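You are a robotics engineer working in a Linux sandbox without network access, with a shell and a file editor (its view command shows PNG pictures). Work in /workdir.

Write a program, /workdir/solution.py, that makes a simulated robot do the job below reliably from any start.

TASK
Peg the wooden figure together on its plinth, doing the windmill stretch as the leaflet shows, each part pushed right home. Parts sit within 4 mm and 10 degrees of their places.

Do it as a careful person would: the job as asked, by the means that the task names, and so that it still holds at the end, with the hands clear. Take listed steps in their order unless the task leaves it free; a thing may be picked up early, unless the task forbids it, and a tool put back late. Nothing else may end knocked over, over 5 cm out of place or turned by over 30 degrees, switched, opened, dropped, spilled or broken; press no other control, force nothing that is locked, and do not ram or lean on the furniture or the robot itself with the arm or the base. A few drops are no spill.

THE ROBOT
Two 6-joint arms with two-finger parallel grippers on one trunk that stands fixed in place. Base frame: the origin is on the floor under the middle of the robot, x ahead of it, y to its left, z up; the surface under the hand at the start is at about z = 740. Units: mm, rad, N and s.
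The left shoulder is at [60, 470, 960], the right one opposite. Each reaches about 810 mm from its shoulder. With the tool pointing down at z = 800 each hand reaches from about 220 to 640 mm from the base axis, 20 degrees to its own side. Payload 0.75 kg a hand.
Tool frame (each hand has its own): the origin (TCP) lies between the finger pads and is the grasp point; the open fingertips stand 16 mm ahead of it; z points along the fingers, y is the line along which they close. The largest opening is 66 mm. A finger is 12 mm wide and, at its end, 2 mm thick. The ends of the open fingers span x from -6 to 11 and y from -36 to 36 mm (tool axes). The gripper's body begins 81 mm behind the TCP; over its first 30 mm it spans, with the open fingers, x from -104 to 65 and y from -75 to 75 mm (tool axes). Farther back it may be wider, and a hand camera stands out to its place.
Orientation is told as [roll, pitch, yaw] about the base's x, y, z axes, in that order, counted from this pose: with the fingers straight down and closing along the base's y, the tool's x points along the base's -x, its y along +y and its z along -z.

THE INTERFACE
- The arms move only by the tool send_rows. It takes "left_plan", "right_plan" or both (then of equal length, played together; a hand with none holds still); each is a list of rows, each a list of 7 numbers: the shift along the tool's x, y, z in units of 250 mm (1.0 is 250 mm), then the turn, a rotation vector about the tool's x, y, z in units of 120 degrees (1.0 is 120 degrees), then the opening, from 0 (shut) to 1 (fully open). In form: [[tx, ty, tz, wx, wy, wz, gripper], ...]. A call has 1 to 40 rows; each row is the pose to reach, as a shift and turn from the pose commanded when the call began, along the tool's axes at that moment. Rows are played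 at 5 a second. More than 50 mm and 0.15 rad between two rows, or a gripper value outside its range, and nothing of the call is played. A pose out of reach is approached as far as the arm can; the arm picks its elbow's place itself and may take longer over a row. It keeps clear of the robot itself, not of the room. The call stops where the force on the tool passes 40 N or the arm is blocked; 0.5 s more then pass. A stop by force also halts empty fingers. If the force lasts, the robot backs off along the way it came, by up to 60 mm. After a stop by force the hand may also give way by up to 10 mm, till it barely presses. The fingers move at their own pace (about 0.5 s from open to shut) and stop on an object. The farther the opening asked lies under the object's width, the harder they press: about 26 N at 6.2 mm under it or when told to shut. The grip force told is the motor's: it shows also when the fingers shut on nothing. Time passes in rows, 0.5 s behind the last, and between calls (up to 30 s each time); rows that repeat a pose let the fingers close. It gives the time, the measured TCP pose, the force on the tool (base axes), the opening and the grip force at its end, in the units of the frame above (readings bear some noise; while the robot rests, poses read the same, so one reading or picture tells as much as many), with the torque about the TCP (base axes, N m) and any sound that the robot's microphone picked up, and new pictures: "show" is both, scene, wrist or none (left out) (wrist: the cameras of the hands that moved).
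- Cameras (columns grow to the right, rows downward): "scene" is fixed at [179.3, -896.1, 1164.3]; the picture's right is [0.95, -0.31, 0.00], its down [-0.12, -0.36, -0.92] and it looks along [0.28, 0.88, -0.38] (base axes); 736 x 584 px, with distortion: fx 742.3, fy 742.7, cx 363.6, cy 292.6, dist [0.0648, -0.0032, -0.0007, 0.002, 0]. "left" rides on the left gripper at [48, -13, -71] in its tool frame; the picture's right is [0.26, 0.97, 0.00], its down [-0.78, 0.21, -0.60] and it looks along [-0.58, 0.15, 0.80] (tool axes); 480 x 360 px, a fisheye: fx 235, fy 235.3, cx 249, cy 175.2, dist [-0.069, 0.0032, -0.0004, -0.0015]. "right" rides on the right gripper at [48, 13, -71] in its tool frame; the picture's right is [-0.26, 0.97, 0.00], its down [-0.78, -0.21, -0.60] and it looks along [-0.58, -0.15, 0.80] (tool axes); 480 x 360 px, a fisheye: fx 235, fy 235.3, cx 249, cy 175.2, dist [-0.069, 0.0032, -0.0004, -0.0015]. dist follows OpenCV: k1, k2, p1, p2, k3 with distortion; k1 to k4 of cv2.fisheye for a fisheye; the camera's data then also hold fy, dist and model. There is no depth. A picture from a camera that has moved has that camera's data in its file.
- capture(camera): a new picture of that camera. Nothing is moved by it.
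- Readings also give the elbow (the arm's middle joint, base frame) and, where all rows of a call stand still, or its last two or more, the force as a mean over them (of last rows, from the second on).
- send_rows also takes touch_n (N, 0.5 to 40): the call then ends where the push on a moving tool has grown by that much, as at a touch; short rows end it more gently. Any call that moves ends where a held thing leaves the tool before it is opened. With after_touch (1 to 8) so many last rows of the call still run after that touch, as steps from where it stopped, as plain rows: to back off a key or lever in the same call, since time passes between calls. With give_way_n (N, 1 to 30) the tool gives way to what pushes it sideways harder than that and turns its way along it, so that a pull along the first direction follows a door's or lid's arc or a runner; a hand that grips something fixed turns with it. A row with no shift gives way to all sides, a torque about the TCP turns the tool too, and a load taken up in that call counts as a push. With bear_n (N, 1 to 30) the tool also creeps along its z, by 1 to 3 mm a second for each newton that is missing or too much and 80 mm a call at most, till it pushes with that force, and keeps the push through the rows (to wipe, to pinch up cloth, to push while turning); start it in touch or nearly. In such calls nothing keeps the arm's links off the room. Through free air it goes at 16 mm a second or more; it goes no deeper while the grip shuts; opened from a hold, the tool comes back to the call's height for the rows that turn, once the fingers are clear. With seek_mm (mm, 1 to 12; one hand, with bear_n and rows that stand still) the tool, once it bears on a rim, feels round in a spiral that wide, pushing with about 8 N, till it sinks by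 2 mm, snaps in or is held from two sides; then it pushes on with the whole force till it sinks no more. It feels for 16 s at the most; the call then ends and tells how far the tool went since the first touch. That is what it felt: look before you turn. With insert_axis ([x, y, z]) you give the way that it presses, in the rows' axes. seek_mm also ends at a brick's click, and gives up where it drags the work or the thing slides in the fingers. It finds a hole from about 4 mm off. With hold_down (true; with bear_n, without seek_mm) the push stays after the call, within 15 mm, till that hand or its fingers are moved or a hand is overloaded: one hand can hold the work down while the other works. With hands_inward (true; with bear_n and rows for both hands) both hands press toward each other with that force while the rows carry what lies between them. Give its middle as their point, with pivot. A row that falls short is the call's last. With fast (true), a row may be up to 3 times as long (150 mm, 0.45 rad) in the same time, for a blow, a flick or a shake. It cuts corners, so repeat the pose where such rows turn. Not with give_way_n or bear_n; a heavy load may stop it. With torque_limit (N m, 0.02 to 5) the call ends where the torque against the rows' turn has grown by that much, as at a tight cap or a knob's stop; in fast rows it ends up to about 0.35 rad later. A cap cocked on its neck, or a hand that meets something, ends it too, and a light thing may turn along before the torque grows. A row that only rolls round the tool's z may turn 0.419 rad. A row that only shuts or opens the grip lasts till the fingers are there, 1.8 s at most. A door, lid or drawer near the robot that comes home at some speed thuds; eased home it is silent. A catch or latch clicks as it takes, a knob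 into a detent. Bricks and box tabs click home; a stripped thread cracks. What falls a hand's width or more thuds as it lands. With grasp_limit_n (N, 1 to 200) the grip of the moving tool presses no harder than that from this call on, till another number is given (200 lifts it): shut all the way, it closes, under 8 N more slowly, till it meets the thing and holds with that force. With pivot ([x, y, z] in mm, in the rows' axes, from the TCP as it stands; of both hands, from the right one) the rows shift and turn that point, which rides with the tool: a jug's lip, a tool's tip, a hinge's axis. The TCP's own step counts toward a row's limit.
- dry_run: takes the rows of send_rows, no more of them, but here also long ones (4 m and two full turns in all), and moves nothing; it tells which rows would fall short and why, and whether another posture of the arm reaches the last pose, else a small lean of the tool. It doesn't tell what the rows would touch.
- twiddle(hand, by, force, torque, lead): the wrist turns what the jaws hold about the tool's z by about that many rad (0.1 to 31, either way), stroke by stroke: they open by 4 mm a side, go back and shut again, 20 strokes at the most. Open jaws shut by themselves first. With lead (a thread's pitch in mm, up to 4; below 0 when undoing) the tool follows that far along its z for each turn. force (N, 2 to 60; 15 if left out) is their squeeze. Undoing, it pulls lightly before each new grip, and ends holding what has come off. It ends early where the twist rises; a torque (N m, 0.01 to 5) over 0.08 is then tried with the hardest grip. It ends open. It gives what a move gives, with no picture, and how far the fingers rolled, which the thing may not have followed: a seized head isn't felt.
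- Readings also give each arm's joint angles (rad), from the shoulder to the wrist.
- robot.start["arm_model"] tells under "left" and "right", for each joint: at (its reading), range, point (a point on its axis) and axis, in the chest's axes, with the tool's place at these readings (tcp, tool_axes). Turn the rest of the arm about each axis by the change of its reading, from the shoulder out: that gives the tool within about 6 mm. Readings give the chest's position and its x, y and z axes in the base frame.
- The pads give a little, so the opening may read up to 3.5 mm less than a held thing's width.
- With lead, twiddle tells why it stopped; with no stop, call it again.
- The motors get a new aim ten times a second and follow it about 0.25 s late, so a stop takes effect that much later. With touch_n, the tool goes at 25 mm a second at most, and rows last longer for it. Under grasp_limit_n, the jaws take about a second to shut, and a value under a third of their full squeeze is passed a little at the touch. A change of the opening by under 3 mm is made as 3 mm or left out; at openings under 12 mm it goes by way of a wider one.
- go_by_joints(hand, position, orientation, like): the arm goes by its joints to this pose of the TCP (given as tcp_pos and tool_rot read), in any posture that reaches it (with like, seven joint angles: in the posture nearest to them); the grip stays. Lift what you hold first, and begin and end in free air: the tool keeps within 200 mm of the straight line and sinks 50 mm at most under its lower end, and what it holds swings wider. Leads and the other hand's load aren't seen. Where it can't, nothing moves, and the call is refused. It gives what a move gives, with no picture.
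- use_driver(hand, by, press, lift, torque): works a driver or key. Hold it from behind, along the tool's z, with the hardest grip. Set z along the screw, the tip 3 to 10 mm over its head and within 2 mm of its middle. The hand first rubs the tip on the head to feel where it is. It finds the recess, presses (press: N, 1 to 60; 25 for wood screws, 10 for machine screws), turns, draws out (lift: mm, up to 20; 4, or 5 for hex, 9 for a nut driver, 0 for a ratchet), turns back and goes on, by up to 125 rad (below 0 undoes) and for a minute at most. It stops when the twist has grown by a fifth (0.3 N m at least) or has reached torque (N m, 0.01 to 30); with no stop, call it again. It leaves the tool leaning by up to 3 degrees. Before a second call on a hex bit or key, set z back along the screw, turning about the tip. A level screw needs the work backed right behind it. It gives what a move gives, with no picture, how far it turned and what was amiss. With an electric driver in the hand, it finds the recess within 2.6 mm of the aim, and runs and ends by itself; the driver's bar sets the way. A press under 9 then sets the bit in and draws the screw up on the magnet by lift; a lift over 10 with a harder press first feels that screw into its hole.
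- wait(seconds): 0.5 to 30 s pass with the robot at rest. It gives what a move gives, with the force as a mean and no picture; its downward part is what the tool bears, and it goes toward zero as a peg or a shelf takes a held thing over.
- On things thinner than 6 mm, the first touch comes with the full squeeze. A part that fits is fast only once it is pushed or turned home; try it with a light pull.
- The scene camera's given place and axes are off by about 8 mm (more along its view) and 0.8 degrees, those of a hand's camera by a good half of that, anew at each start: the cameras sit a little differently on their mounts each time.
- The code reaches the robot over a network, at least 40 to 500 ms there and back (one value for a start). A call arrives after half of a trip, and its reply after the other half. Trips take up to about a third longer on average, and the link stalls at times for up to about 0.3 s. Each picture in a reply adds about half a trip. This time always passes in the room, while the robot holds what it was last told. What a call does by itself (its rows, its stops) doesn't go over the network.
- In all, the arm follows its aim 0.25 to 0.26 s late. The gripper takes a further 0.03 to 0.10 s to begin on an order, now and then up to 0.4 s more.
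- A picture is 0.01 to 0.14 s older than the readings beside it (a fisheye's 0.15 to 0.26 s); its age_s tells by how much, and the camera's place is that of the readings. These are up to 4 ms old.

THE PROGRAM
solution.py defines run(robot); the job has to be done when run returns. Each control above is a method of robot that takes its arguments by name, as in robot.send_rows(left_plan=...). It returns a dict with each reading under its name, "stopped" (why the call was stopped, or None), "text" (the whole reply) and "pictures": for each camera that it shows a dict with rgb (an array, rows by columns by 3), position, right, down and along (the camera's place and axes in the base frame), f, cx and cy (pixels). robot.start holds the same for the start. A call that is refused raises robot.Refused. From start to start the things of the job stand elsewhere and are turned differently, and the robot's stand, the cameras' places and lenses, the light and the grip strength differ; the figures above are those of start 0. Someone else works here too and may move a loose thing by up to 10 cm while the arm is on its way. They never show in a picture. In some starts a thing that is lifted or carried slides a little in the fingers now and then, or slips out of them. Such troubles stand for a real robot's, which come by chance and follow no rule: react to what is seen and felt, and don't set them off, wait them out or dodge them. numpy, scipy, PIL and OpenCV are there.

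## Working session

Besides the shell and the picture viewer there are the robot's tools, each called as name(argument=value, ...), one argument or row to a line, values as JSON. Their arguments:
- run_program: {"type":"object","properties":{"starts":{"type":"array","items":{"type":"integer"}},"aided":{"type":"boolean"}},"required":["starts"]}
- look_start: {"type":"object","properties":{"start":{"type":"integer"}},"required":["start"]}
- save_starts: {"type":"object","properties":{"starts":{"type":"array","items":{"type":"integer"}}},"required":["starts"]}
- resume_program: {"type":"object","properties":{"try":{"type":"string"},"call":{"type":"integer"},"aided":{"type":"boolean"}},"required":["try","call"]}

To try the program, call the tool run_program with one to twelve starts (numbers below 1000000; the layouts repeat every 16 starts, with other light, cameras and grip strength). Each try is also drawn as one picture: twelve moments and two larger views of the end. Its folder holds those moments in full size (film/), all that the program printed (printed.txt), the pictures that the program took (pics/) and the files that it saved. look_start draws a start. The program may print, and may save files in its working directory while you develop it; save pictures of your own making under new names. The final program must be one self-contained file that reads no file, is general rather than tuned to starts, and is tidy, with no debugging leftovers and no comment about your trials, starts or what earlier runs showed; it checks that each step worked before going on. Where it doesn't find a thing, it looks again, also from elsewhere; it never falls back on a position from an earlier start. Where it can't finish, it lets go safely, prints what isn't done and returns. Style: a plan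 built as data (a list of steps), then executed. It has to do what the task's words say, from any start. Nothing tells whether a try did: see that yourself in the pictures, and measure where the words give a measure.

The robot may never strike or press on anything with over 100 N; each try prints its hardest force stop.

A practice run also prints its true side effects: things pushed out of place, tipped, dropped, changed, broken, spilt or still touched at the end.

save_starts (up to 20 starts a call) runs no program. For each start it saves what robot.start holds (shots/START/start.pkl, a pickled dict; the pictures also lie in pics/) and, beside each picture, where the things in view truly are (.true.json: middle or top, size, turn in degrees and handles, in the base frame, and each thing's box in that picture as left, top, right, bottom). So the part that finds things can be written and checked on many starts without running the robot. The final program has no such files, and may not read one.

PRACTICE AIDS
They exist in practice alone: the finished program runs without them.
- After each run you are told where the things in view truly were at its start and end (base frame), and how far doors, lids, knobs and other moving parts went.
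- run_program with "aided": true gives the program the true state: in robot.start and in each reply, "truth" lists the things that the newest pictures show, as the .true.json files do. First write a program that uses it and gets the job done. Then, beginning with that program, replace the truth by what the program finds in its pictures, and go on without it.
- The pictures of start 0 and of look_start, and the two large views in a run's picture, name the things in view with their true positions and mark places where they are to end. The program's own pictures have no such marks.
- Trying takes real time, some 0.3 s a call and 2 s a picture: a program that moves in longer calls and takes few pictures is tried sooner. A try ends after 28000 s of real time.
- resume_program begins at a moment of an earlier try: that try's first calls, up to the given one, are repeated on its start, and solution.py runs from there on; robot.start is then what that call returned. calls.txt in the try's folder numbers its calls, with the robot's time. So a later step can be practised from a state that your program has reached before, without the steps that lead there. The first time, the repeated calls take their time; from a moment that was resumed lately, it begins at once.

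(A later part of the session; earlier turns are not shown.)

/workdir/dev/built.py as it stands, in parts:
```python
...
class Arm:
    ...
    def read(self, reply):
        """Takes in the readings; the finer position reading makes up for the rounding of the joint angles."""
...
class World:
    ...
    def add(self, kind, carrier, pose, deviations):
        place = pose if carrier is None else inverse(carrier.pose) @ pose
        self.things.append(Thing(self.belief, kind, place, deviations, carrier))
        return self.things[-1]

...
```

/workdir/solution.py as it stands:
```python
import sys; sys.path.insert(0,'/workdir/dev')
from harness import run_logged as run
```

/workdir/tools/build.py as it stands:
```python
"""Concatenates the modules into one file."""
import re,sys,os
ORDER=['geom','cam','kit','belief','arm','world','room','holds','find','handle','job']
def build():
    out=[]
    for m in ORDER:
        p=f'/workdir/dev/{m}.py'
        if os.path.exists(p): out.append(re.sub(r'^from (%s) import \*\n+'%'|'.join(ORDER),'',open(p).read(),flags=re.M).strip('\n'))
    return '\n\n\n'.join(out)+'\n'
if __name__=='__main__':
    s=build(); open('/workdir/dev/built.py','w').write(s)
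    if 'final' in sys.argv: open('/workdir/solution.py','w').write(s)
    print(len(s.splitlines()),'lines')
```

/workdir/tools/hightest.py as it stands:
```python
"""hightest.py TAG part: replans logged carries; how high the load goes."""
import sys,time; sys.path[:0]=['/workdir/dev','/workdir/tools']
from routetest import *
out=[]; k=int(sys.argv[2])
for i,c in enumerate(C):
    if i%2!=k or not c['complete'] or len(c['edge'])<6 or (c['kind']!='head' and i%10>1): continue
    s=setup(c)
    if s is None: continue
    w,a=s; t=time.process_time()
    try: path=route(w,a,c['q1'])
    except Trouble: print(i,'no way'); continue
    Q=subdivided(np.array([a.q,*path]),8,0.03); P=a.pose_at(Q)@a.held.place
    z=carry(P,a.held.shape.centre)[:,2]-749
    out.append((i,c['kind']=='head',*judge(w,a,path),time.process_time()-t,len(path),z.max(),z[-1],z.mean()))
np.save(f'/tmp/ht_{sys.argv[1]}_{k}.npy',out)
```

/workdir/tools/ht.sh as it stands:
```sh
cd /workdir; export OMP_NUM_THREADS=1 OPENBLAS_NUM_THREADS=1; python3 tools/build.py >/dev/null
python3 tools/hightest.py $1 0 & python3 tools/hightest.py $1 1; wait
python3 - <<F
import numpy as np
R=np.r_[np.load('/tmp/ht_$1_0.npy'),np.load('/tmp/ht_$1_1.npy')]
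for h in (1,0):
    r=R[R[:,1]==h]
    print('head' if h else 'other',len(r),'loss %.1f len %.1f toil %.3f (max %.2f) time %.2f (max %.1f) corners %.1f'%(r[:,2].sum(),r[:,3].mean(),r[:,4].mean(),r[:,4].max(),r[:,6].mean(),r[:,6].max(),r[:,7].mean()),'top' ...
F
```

```bash
cd /workdir && cat dev/world.py dev/find.py
```

```text
from arm import *

# ---------------------------------------------------------------- the robot and what it sees

STAND_FRONT, STAND_TOP = 190, 840
STAND = (STAND_FRONT - 8, 0, STAND_TOP - 7) - np.mgrid[0:301:30, -640:641:20, 0:101:100].reshape(3, -1).T


class Trouble(Exception):
    """A step did not work as planned."""


class World:
    """The robot, its cameras and the kit, kept up to date from every reply and picture."""

    def __init__(self, robot):
        self.robot, self.belief, self.rng = robot, Belief(), np.random.default_rng(0)
        self.arms = {hand: Arm(self.belief, hand, robot.start) for hand in ('left', 'right')}
        self.cameras = {hand: arm.camera for hand, arm in self.arms.items()}
        scene = told_pose(robot.start['pictures']['scene'])
        self.cameras['scene'] = Thing(self.belief, 'camera', scene, doubt(8, 0.012))
        self.greens, self.highlights = {}, dict.fromkeys(self.cameras, 10)
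        self.things, self.tallies, self.failed_grips = [], [], []
        self.board = self.plinth = None

    def other(self, arm):
        return self.arms['left' if arm.hand == 'right' else 'right']

    def add(self, kind, carrier, pose, deviations):
        place = pose if carrier is None else inverse(carrier.pose) @ pose
        self.things.append(Thing(self.belief, kind, place, deviations, carrier))
        return self.things[-1]

    def loose(self, kind=None):
        """The parts that lie about, neither held nor built in."""
        return [thing for thing in self.things[2:] if thing.carrier is self.board and kind in (None, thing.kind)]

    def figure(self):
        """The parts that are built in."""
        return [thing for thing in self.things if thing.carrier is self.plinth]

    def view(self, name, picture=None, masked=True):
        """A picture of that camera, brightened if the camera is a dim one, with the robot taken out of it."""
        if picture is None:
            picture = self.robot.capture(camera=name)['pictures'][name]
        self.highlights[name] = max(self.highlights[name], np.percentile(np.mean(picture['rgb'], -1), 97))
        view = View(picture, self.cameras[name], self.greens.get(name), max(1, 150 / self.highlights[name]))
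        if name == 'scene':
            local = carry(inverse(view.pose), STAND)
            view.mask(STAND[np.abs(local[:, :2]).max(1) < 1.2 * local[:, 2]], 2)
        for arm in self.arms.values():
            if arm.hand != name:
                centres, radii = arm.balls(arm.q[None], arm.opening)
                view.mask_balls(np.c_[centres[0], radii + 4][radii > 0])
            for finger in arm.fingers if masked else ():
                points, levels = finger.shape.points, finger.shape.lofts[0].levels
                for low, high in zip(levels[:-1], levels[1:]):
                    view.mask(carry(finger.pose, points[(low <= points[:, 2]) & (points[:, 2] <= high)]), 2)
        return view

    def coarse_guess(self, view):
        """The errors with which the board's green and the plinth's black mat best fill their places in the view."""
        things, eye, covariance = (self.board, self.plinth), view.pose[:3, 3], self.belief.covariance
        link = np.concatenate([self.belief.link(view, thing) for thing in things])
        variances, ways = np.linalg.eigh(link @ covariance @ link.T)
        ways, deviations = ways[:, variances > 1e-7], np.sqrt(variances[variances > 1e-7])
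        rows, columns = (7 * index for index in np.nonzero(view.clear[::7, ::7]))
        rays, chance = view.rays(np.c_[columns, rows]).astype(np.float32), view.chance(rows, columns)
        # What is dark or coloured may stand before the board; the white table does not.
        as_board, as_mat = 1.2 * chance[GREEN] - 0.8 * chance[WHITE] - 0.2, 0.6 * chance[BLACK] - chance[GREEN] - 0.3

        def covered(index, draws, height, middle, half):
            pose, steps = things[index].pose, (draws * deviations @ ways.T)[:, 6 * index:6 * index + 6]
            turns = Rotation.from_rotvec(steps[:, 3:]).as_matrix()
            back = inverse(frame(pose[:3, 3] + steps[:, :3], turns @ pose[:3, :3]))
            start, way = carry(back, eye).astype(np.float32)[..., None], back[:, :3, :3].astype(np.float32) @ rays.T
            spots = start[:, :2] + way[:, :2] * (height - start[:, 2:]) / np.minimum(way[:, 2:], -1e-3)
            return (np.abs(spots[:, 0] - middle[0]) < half[0]) & (np.abs(spots[:, 1] - middle[1]) < half[1])

        draws = np.zeros((1, len(deviations)))
        for size in (1.1, 0.6, 0.4, 0.25, 0.15, 0.1, 0.06, 0.03):
            more = np.repeat(draws, 400 // len(draws), 0)
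            draws = np.concatenate([draws, more + size * self.rng.normal(size=more.shape)])
            green = covered(0, draws, 0, BOARD_MIDDLE, BOARD_HALF) & ~covered(1, draws, 8, (0, 0), (97, 77))
            fits = green @ as_board + covered(1, draws, 18, (0, 0), (85, 65)) @ as_mat - np.square(draws).sum(1)
            draws = draws[np.argsort(-fits)[:10]]
        return covariance @ link.T @ ways @ (draws[0] / deviations)

    def absorb(self, views):
        """Corrects the belief by the views; one in which the plinth may lie far off is first fitted by colours."""
        link = self.belief.link(views[0], self.plinth)[:3]
        far = np.linalg.norm(self.plinth.middle - views[0].pose[:3, 3])
        scatter = np.sqrt(np.trace(link @ self.belief.covariance @ link.T)) / far
        reach, guess = (10, self.coarse_guess(views[0])) if scatter * views[0].focal[0] > 8 else (24, 0)
        traces = self.belief.absorb(views, self.things, self.things, reach, guess)
        self.tallies = [(trace.thing, trace.view, trace.matches(), len(trace.points)) for trace in traces]
        return views

    def look(self, *names, enough=0.35):
        """Takes and absorbs views; where a hand finds less than enough of the plinth's edges, its arm is doubted."""
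        self.board.loosen(doubt([0.05, 0.05, 0], [0, 0, 1e-4]))
        views = self.absorb([self.view(name) for name in names])
        share, count = self.seen(self.plinth, views[0])
        if names[0] in self.arms and share < enough and count > 50:
            arm = self.arms[names[0]]
            self.reconsider(views, arm.slots, np.r_[arm.LASTING / 3, arm.LOCAL * 2])
        return views

    def reconsider(self, views, slots, deviations):
        """Doubts these errors anew, if the views last absorbed then fit clearly better; tells whether they do."""
        before = sum(found for _, _, found, _ in self.tallies)
        self.belief.retract()
        covariance = self.belief.covariance.copy()
        self.belief.fade(slots, 1, deviations)
        self.absorb(views)
        if sum(found for _, _, found, _ in self.tallies) > 1.15 * before + 15:
            return True
        self.belief.retract()
        self.belief.covariance = covariance
        self.absorb(views)
        return False

    def seen(self, thing, view=None):
        """The share of the thing's edges that the last look, or this view of it, found, and how many were in sight."""
        tallies = [numbers for what, where, *numbers in self.tallies if what is thing and view in (None, where)]
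        found, count = np.sum([(0, 0), *tallies], 0)
        return found / max(count, 1), count

    def lacks(self, thing):
        """Whether the last look should have shown the thing, and did not."""
        share, count = self.seen(thing)
        return share < 0.15 and count > 25

    def find_fingers(self, arm):
        """Learns how the hand's camera sits on its mount from where it sees the fingers."""
        view = self.view(arm.hand, masked=False)
        self.belief.absorb([view], arm.fingers, arm.fingers)

    def send(self, arm, rows, **options):
        reply = self.robot.send_rows(**{arm.hand + '_plan': rows}, **options)
        for each in self.arms.values():
            each.read(reply)
        if reply['stopped']:
            arm.slack = np.zeros(6)
        return reply

    def follow(self, arm, aims):
        """Sends the joint aims after the first, which is the present one."""
        for first in range(0, len(aims) - 1, 40):
            stopped = self.send(arm, arm.rows(aims[first], aims[first + 1:first + 41]))['stopped']
            if stopped:
                raise Trouble(f'the {arm.hand} arm stopped: {stopped}')
            if arm.held is not None and arm.opening < EMPTY:
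                raise Trouble(f'the {arm.held.kind} has left the fingers')

    def move(self, arm, path, pace=30, rest=1, corners=False):
        """Leads the arm along a joint path at this many millimetres a row."""
        aims = arm.aims(subdivided(np.array([arm.q, *np.repeat(path, 1 + corners, 0)]), pace, pace / 250))
        self.follow(arm, np.concatenate([aims[:1], subdivided(aims, 45, 0.135), np.repeat(aims[-1:], rest, 0)]))

    def line(self, arm, goal):
        """The joint path that takes the tool straight to the goal."""
        step = gap(goal, arm.pose)
        count = int(max(np.linalg.norm(step[:3]) / 10, np.linalg.norm(step[3:]) / 0.05)) + 1
        path = arm.joints_for(np.array([nudged(arm.pose, step * (i + 1) / count) for i in range(count)]))
        if joint_margin(path).min() < -0.13 or np.abs(np.diff([arm.q, *path], axis=0)).max() > 0.7:
            raise Trouble(f'the {arm.hand} arm cannot reach that far')
        return path

    def glide(self, arm, goal, pace=12):
        self.move(arm, self.line(arm, goal), pace)

    def inch(self, arm, goal, askew=np.inf, stiffness=15):
        """A short glide without the shoulder, whose friction is too coarse; gives how far each joint trails its aim.

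        Where that would leave the tool more than askew radians off, the shoulder has to take part.
        """
        q = arm.joints_near(goal, arm.q[1], stiffness)
        if stride(arm.pose_at(q), goal)[1] > askew:
            self.glide(arm, goal, 3)
            return arm.slack
        aims = arm.aims(subdivided(np.array([arm.q, q]), 2, 0.015))
        aims[1:, 1], arm.slack[1] = arm.q[1], 0
        self.follow(arm, np.concatenate([aims, aims[-1:]]))
        return aims[-1] - arm.q

    def set_fingers(self, arm, opening, **options):
        arm.opening_asked = float(np.clip(opening, 0, FULL_OPENING))
        return self.send(arm, arm.rows(arm.q, np.array([arm.q] * 2)), **options)
from holds import *

# ---------------------------------------------------------------- finding the board

BOARD_TOP = 749


def guess_board(views):
    """How well the kit board fits, and its rough frame: a green oblong that faces the robot, with a black mat on it."""
    cell, height = 6, 18
    x, y = np.meshgrid(np.arange(-50, 1050, cell), np.arange(-800, 800, cell), indexing='ij')
    maps = []
    for colour, z in ((GREEN, 0), (BLACK, height)):
        points = np.dstack([x, y, np.full(x.shape, BOARD_TOP + z)])
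        cells = [(view, view.cells(view.project(points))) for view in views]
        votes = sum((2 * view.chance(*at)[colour] - 1) * view.clear[at] for view, at in cells)
        maps.append((votes / np.maximum(1, sum(view.clear[at] for view, at in cells)) ** 0.5).astype(np.float32))
    offsets = np.dstack(np.meshgrid(*[np.arange(-68, 69) * cell] * 2, indexing='ij'))
    best = -np.inf, None
    for yaw in np.radians(np.arange(-80, 81, 5)):
        local = offsets @ rot_z(yaw)[:2, :2]
        beyond = (np.abs(local - BOARD_MIDDLE) - BOARD_HALF).max(-1)
        mat, plinth = (np.abs(local) < (85, 65)).all(-1), (np.abs(local) < (100, 80)).all(-1)
        green = np.where(beyond < 0, 1 - 2.0 * plinth, -0.5 * (beyond < 45))
        fit = sum(cv2.filter2D(votes, -1, kernel, borderType=cv2.BORDER_CONSTANT)
                  for votes, kernel in zip(maps, (green, 2.0 * mat))) / (np.abs(green).sum() + 2 * mat.sum())
        at = np.unravel_index(np.argmax(fit), fit.shape)
        if fit[at] > best[0]:
            best = fit[at], frame([x[at], y[at], BOARD_TOP], rot_z(yaw))
    return best


# ---------------------------------------------------------------- finding the parts

STANDING = doubt([2.5, 2.5, 0.3], [0.004, 0.004, 0.08])
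# How surely a part must have been seen: from afar, after one closer look, and after two.
SURE = (1.15, 1.0, 0.85)
SPECKS = {kind: SHAPES[kind].specks(64) for kind in HOLDS}
PAINTS = {kind: [colour for colour in TINTS if (colours == colour).mean() > 0.2]
          for kind, (_, _, colours) in SPECKS.items()}


class Clues:
    """How much each pixel of some views speaks for a part of each colour, in percent, given the known things."""

    def __init__(self, world, views, known):
        self.views, self.maps = views, []
        for view in views:
            chance = view.chance()
            akin = np.tensordot(AKIN, chance, 1)
            gain, free = 2 * akin - 1, view.clear.astype(np.float32)
            for thing in known:
                if thing is world.board or not view.covers(thing):
                    continue
                inside = np.zeros_like(view.clear)
                hull = cv2.convexHull(np.rint(view.project(carry(thing.pose, SKINS[thing.kind]))).astype(np.int32))
                cv2.fillConvexPoly(inside, hull, 1)
                inside = cv2.dilate(inside, np.ones((3, 3))) > 0
                if thing is world.plinth:
                    own = chance[:, inside][[BLACK, BROWN, HAIR]].sum(0)
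                    gain[:, inside] = np.where(gain[:, inside] > 0, gain[:, inside] * (1 - own), gain[:, inside])
                else:
                    free[inside] *= np.clip(1 - 1.3 * akin[:, inside][PAINTS[thing.kind] + [WOOD]].max(0), 0, 1)
            free *= 100
            gain *= free
            self.maps.append((np.rint(gain, out=gain).astype(np.int8), np.rint(free).astype(np.int8)))

    def hint(self, kind, points):
        """How much the views agree that these points lie inside such a part."""
        votes = 0
        for view, (gain, _) in zip(self.views, self.maps):
            votes = votes + gain[PAINTS[kind]].max(0)[view.cells(view.project(points))] / 100
        return votes

    def fit(self, kind, poses):
        """For each pose, up to 1: how well the part's colours fill its outline and end there."""
        points, normals, colours = SPECKS[kind]
        points, normals = carry(poses, points), normals @ np.swapaxes(poses[:, :3, :3], 1, 2)
        total, seen = 0, 0.4
        for view, (gain, free) in zip(self.views, self.maps):
            eye = view.pose[:3, 3]
            pixel = np.linalg.norm(points[:, :1] - eye, axis=-1) / view.focal[0]
            facing = (unit(eye - points) * normals).sum(-1)
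            share = np.where(facing > -0.1, 0.4 + facing, 0)
            share /= share.sum(1, keepdims=True)
            rim = np.maximum(0, 0.4 - np.abs(facing))
            inner = view.cells(view.project(points - normals * (0.5 + pixel)[..., None]))
            outer = view.cells(view.project(points + normals * (2 + 1.5 * pixel)[..., None]))
            spill = (rim * np.maximum(gain[(colours, *outer)], 0)).sum(1) / (rim.sum(1) + 0.1)
            weight = np.minimum(1, 1.2 / pixel[:, 0]) / 100
            total = total + weight * ((share * gain[(colours, *inner)]).sum(1) - 0.8 * spill)
            seen = seen + weight * (share * free[inner]).sum(1)
        return total / seen


def grounded(kind, places):
    """The places, in the board's frame, raised or lowered till the part touches the table, the board or the plinth."""
    points = carry(places, SPECKS[kind][0])
    on_board = (np.abs(points[..., :2] - BOARD_MIDDLE) < BOARD_HALF).all(-1)
    on_plinth = (np.abs(points[..., :2]) < (88, 68)).all(-1)
    ground = np.where(on_plinth, 18, np.where(on_board, 0, -BOARD_THICKNESS))
    return shifted(places, (ground - points[..., 2]).max(1)[:, None] * UP)


def jostled(kind, poses, mm, rad, rng):
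    """The poses, shifted and turned at random about the part's middle."""
    middles = carry(poses, SHAPES[kind].centre)
    R = Rotation.from_rotvec(rng.normal(size=middles.shape) * rad).as_matrix() @ poses[:, :3, :3]
    return frame(middles + rng.normal(size=middles.shape) * mm - R @ SHAPES[kind].centre, R)


def distinct(kind, poses, fits, count, apart):
    """Indices of the best poses, no two of them alike."""
    marks = carry(poses, [(0, 0, 0), (0, 0, 50), (0, 0, 0) if kind in ROUND else (40, 0, 0)]).reshape(len(poses), -1)
    chosen, fits = [], fits.copy()
    while len(chosen) < count and np.isfinite(fits.max()):
        chosen.append(np.argmax(fits))
        fits[np.linalg.norm(marks - marks[chosen[-1]], axis=1) < apart] = -np.inf
    return chosen


def guess_places(world, clues, kind):
    """A few likely poses of such a part, standing or lying anywhere on or beside the board."""
    rng, shape, count = world.rng, SHAPES[kind], 3000
    postures = np.array([np.eye(3)] * 5 + [RESTS[kind][:3, :3], rot_x(np.pi)]
                        + [rot(angle) for rot in (rot_x, rot_y) for angle in (-np.pi / 2, np.pi / 2)])
    heights = np.array([-((shape.points - shape.centre) @ R[2]).min() for R in postures])
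    grid = np.dstack(np.meshgrid(np.arange(-230, 310, 6), np.arange(-450, 451, 6), 0))
    spots = grid + heights[:, None, None, None] * UP
    points = carry(world.board.pose, spots.reshape(-1, 3))
    hints = np.where(points[:, 0] > STAND_FRONT + 30, clues.hint(kind, points), 0).reshape(spots.shape[:-1])
    odds = np.maximum(hints, 0.01).astype(float) ** 3
    odds /= ndimage.gaussian_filter(odds.mean(0), 5) ** 0.6 + 0.01
    picked = np.unravel_index(rng.choice(odds.size, count, p=odds.ravel() / odds.sum()), odds.shape)
    R = rot_z(rng.uniform(0, 2 * np.pi, count)) @ postures[picked[0]]
    places = grounded(kind, frame(spots[picked] - R @ shape.centre, R))
    for keep, size in ((40, 1), (24, 0.7), (14, 0.5), (8, 0.35), (6, 0.25), (4, 0.15), (3, 0)):
        places = places[distinct(kind, places, clues.fit(kind, world.board.pose @ places), keep, 25)]
        if size:
            many = np.repeat(places, 500 // len(places), 0)
            rad = size * np.where(rng.random((len(many), 1)) < 0.5, (0, 0, 0.5), (0.3, 0.3, 0.3))
            places = np.concatenate([places, grounded(kind, jostled(kind, many, 6 * size, rad, rng))])
    return world.board.pose @ places


def trace_alone(views, kind, pose, deviations, known, reach=8):
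    """Fits one part to the edges in views whose cameras are settled; gives its pose and the share of edges found."""
    belief, views = Belief(), [copy.copy(view) for view in views]
    for view in views:
        view.camera = Thing(belief, 'camera', view.pose, doubt(0.3, 0.001))
    part = Thing(belief, kind, pose, deviations)
    traces = belief.absorb(views, [part], [*known, part], reach)
    return part.pose, sum(trace.matches() for trace in traces) / (sum(len(trace.points) for trace in traces) + 15)


def refit(world, views, part, near):
    """Seeks a part close to these poses, and, if held, swung or hanging; gives its pose and its share of edges."""
    known = [thing for thing in world.things if thing is not part]
    clues, poses = Clues(world, views, known), np.array(near)
    for size in (1, 0.6, 0.4, 0.25, 0.15):
        many = np.repeat(poses, 600 // len(poses), 0)
        poses = np.concatenate([poses, jostled(part.kind, many, 6 * size, 0.2 * size, world.rng)])
        poses = poses[distinct(part.kind, poses, clues.fit(part.kind, poses), 5, 6)]
    guesses = [*near, *poses]
    if isinstance(part.carrier, Arm):
        pivot, angles = carry(part.carrier.pose, TIP), np.arange(-2, 2, 0.05)
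        rise = unit(pivot - part.middle)
        swung = part.carrier.pose @ frame(TIP, rot_y(angles)) @ frame(-TIP) @ part.place
        hanging = frame(pivot, rot_z(angles) @ turn(unit(np.cross(rise, UP)) * slant(rise))) @ frame(-pivot) @ part.pose
        for poses, count in ((swung, 6), (hanging, 3)):
            guesses.extend(poses[distinct(part.kind, poses, clues.fit(part.kind, poses), count, 8)])
    fits = [trace_alone(views, part.kind, guess, doubt(2.5, 0.06), known, 16) for guess in guesses]
    return max(fits, key=lambda found: found[1])


def find_part(world, views, kind, known):
    """The best pose for one more such part, how surely it was seen, and how far that pose may be off."""
    clues, found = Clues(world, views, known), []
    for guess in guess_places(world, clues, kind):
        pose, edges = trace_alone(views, kind, guess, doubt(3, 0.1), known)
        deviations, place = doubt(3, 0.08), inverse(world.board.pose) @ pose
        if place[2, 2] > 0.97 and abs(place[2, 3]) < 6:
            upright = frame(place[:3, 3] * (1, 1, 0), rot_z(np.arctan2(place[1, 0], place[0, 0])))
            standing_pose, standing_edges = trace_alone(views, kind, world.board.pose @ upright, STANDING, known)
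            if standing_edges > 0.9 * edges:
                pose, edges, deviations = standing_pose, standing_edges, STANDING
        found.append((edges + clues.fit(kind, pose[None])[0], pose, deviations))
    return max(found, key=lambda each: each[0])


# ---------------------------------------------------------------- looking about


def park(world, arm):
    """Takes the arm aside, to where it hides least of the board from the scene camera."""
    if arm.parked is None:
        spots = np.array([(x, arm.side * y, z) for x, y in ((290, 470), (280, 560), (240, 630), (280, 380))
                          for z in (1040, 1130)])
        postures = arm.joints_for(frame(spots, DOWN))
        centres, radii = arm.balls(postures, FULL_OPENING)
        eye = world.cameras['scene'].pose[:3, 3]
        targets = [(x, y, z) for x in (-100, 25, 150) for y in (-250, -100, 0, 100, 250)
                   for z in (20, 20 + 200 * (y == 0))]
        rays, centres = unit(carry(world.board.pose, targets) - eye), centres[:, radii > 0] - eye
        hidden = (np.linalg.norm(np.cross(centres[:, :, None], rays), axis=-1) < radii[radii > 0, None]).any(1).sum(1)
        arm.parked = postures[np.argmin(hidden + 0.3 * np.arange(len(spots)) + 99 * (joint_margin(postures) < 0))]
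    if way_length(arm.q, arm.parked) > 40:
        travel(world, arm, arm.parked)


def vantage(world, arm, target, earlier, far):
    """A posture from which the hand's camera sees the target from about this far, and from a new side."""
    choices = np.meshgrid(np.radians(AROUND), np.radians([15, 28, 40, 50]), np.array([0.85, 1, 1.2]) * far)
    heading, tilt, reach = np.reshape(choices, (3, -1))
    ways = (rot_z(heading) @ rot_y(-tilt)) @ -UP
    R = rot_z(heading) @ rot_y(0.3 - tilt) @ DOWN
    eyes = target - ways * reach[:, None]
    postures = arm.joints_for(frame(eyes - R @ arm.camera.place[:3, 3], R))
    novelty = np.full(len(ways), 0.7)
    for eye in earlier:
        novelty = np.minimum(novelty, np.linalg.norm(ways - unit(target - eye), axis=1))
    costs = (way_length(arm.q, postures) / 4000 + np.abs(reach / far - 1) / 2 + np.abs(tilt - 0.6) / 3
             + np.abs(postures[:, [3, 5]]).sum(1) / 12 - novelty)
    usable = np.flatnonzero(joint_margin(postures) > 0.05)
    for i in usable[np.argsort(costs[usable])]:
        if room_of(world, arm, postures[i:i + 1])[0] >= ROOMY:
            return postures[i]
    return None


def look_over(world, arm, targets, far=360, earlier=()):
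    """Views of each of these places from the hand's camera; the belief is corrected by what they show."""
    views = []
    arm.opening_asked = FULL_OPENING
    for target in targets:
        posture = vantage(world, arm, target, [view.pose[:3, 3] for view in [*earlier, *views]], far)
        if posture is not None:
            travel(world, arm, posture)
            views += world.look(arm.hand, enough=0.8)
    return views


def look_at(world, target, far, earlier):
    """A view of the place from the nearer hand, and from another side than the earlier views."""
    arm = min(world.arms.values(), key=lambda each: np.linalg.norm(each.shoulder - target))
    park(world, world.other(arm))
    return look_over(world, arm, [target], far, earlier)


def locate(world, kind, views, sweeps):
    """Adds one more part of this kind to the world; looks closer at what may be one, and then at the sweeps."""
    sweeps, visited = list(sweeps), []
    while True:
        sure, pose, deviations = find_part(world, views, kind, standing(world))
        middle = carry(pose, SHAPES[kind].centre)
        visits = sum(np.linalg.norm(middle - place) < 50 for place in visited)
        if sure > SURE[min(visits, 2)]:
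            return world.add(kind, world.board, pose, deviations)
        if sure > 0.6 and visits < 2 and len(visited) < 6:
            visited.append(middle)
            target, far = middle, 240
        elif sweeps:
            target, far = carry(world.board.pose, sweeps.pop(0)), 320
        else:
            return None
        views[:] = views[-13:] + look_at(world, target, far, views)


SWEEPS = [(x, y, 20) for x in (-110, 130) for y in (-230, 0, 230)] + [(0, -380, 10), (0, 380, 10)]
# The parts of the kit, the large ones first, so that none is taken for a smaller one.
STOCK = ['trunk', 'hip block', 'pegged arm', 'wristband arm', 'thigh', 'thigh', 'shin', 'shin', 'head', 'shoe', 'shoe']


def missing(world):
    kinds = list(STOCK)
    for thing in world.things[2:]:
        kinds.remove(thing.kind)
    return kinds


def take_stock(world, views, near=None):
    """Finds the parts whose places are not known, looking near this point of the board first."""
    sweeps = SWEEPS if near is None else sorted(SWEEPS, key=lambda sweep: np.linalg.norm(sweep - near))
    for kind in missing(world):
        sure, pose, deviations = find_part(world, views, kind, standing(world))
        if sure > SURE[0]:
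            world.add(kind, world.board, pose, deviations)
    for kind in missing(world):
        locate(world, kind, views, sweeps)


def find_board(world):
    """Finds the board and the plinth; where the first pictures do not show them, from other places."""
    pictures = world.robot.start['pictures']
    for y in (250, 450, 120, None):
        views = [world.view(name, pictures.get(name)) for name in world.cameras]
        fit, pose = guess_board(views)
        world.board = world.add('board', None, pose, doubt([18, 18, 3], [1e-4, 1e-4, 0.05]))
        world.plinth = world.add('plinth', world.board, pose, doubt([2, 2, 0.1], [1e-4, 1e-4, 0.02]))
        world.absorb(views[-1:])
        if fit > 0.15 and world.seen(world.plinth)[0] > 0.33:
            return
        world.belief.retract()
        if y is None and fit > 0.3:
            return
        world.things, world.board, world.plinth = [], None, None
        if y is None:
            raise Trouble('the kit board is not to be seen')
        for arm in world.arms.values():
            world.glide(arm, frame([290, arm.side * y, 1080], DOWN), 30)
        pictures = {}


def follow_plinth(world):
    """Finds the plinth anew if the last look missed it; tells whether it, or the whole board, has been moved."""
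    def missed():
        share, count = world.seen(world.plinth)
        return share < 0.35 and count > 40

    views = world.look('scene') if missed() else None
    return missed() and any(world.reconsider(views, thing.slots, doubt([40, 40, 0], [0, 0, 0.15]))
                            for thing in (world.plinth, world.board))


def survey(world):
    """Looks the board over with every camera and finds the parts."""
    if world.board is None:
        for arm in world.arms.values():
            world.find_fingers(arm)
        find_board(world)
    views = []
    for arm in world.arms.values():
        park(world, world.other(arm))
        targets = [(x, arm.side * y, 20) for x, y in ((-30, 0), (-40, 190), (50, 190))]
        views += look_over(world, arm, carry(world.board.pose, targets))
    park(world, arm)
    views += world.look('scene')
    for name, camera in world.cameras.items():
        world.greens[name] = np.median([view.green for view in views if view.camera is camera], 0)
    take_stock(world, views)
```

```bash
cd /workdir && python3 tools/build.py final && awk 'length>120{print FILENAME": "FNR": "length}' solution.py; python3 -m pyflakes solution.py 2>&1 | head; python3 - <<'E'
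import ast,re
s=open('/workdir/solution.py').read(); t=ast.parse(s)
names=set()
for n in ast.walk(t):
    if isinstance(n,(ast.FunctionDef,ast.ClassDef)): names.add(n.name)
for n in t.body:
    if isinstance(n,ast.Assign):
        for x in ast.walk(n):
            if isinstance(x,ast.Name) and isinstance(x.ctx,ast.Store): names.add(x.id)
print('unused:',[n for n in names if len(re.findall(r'\b%s\b'%n,s))<2])
E
grep -n -i -E "open\(|pickle|truth|start [0-9]|debug|trial|run [0-9]|print\(" solution.py; sed -n 1,40p solution.py; grep -n "#" solution.py | grep -v -- "# -----" | cut -c1-150
```

```text
2613 lines
python3.13: No module named pyflakes
unused: ['run']
2581:            print(f'trouble: {trouble}')
2613:    print('the figure is built' if job.finished else 'not done: ' + ', '.join(step.name for step in job.undone()))
"""Pegs the wooden figure together on its plinth, in the windmill stretch that the leaflet shows.

The plan is the list STEPS, in the last section. The sections before it hold the means: the kit's shapes are fitted to
the edges in every picture, which keeps one belief about the parts, the cameras and the arms' errors up to date, and
each carry is planned and steered from that belief. Units are mm, rad and N.
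"""
import copy

import cv2
import numpy as np
from scipy import ndimage
from scipy.sparse.csgraph import dijkstra
from scipy.spatial.distance import cdist
from scipy.spatial.transform import Rotation


# ---------------------------------------------------------------- frames

def unit(v):
    v = np.asarray(v, float)
    return v / np.maximum(np.linalg.norm(v, axis=-1, keepdims=True), 1e-12)


def slant(v):
    """The angle between a unit vector and the vertical."""
    return np.arctan2(np.hypot(v[0], v[1]), v[2])


def turn(vector):
    return cv2.Rodrigues(np.asarray(vector, float))[0]


def turn_of(R):
    return Rotation.from_matrix(R[:3, :3]).as_rotvec()


def spun(angle, i, j):
    """The rotations by these angles that take axis i toward axis j."""
    R = np.zeros(np.shape(angle) + (3, 3))
    R[..., 3 - i - j, 3 - i - j] = 1
247:# Log brightness, red against blue and greenness of each material, counted from the kit board's green.
259:# What each material may pass for in shadow or in bright light.
485:# A part's frame lies in the mouth of its hole (between the two of the hip block), with z up the hole.
703:# One posture family, kept off the straight elbow and the straight wrist.
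705:# How far friction lets each joint trail its aim.
707:# How hard each joint pushes, in N mm for each radian that it trails.
709:# The weight moment, in N m, above which the shoulder hardly lifts.
815:        # The part in the fingers, and what it still stands on.
962:        # What is dark or coloured may stand before the board; the white table does not.
1368:# Further holds, which only serve to pick up a part that has fallen.
1601:# How surely a part must have been seen: from afar, after one closer look, and after two.
1835:# The parts of the kit, the large ones first, so that none is taken for a smaller one.
2102:        # The fingers barely clear the trunk: they slide down and along it, to where it is narrower, before they rise.
2382:# The parts by which a leaning figure is best pulled upright.
2523:            # It may have fallen onto its peg.
```

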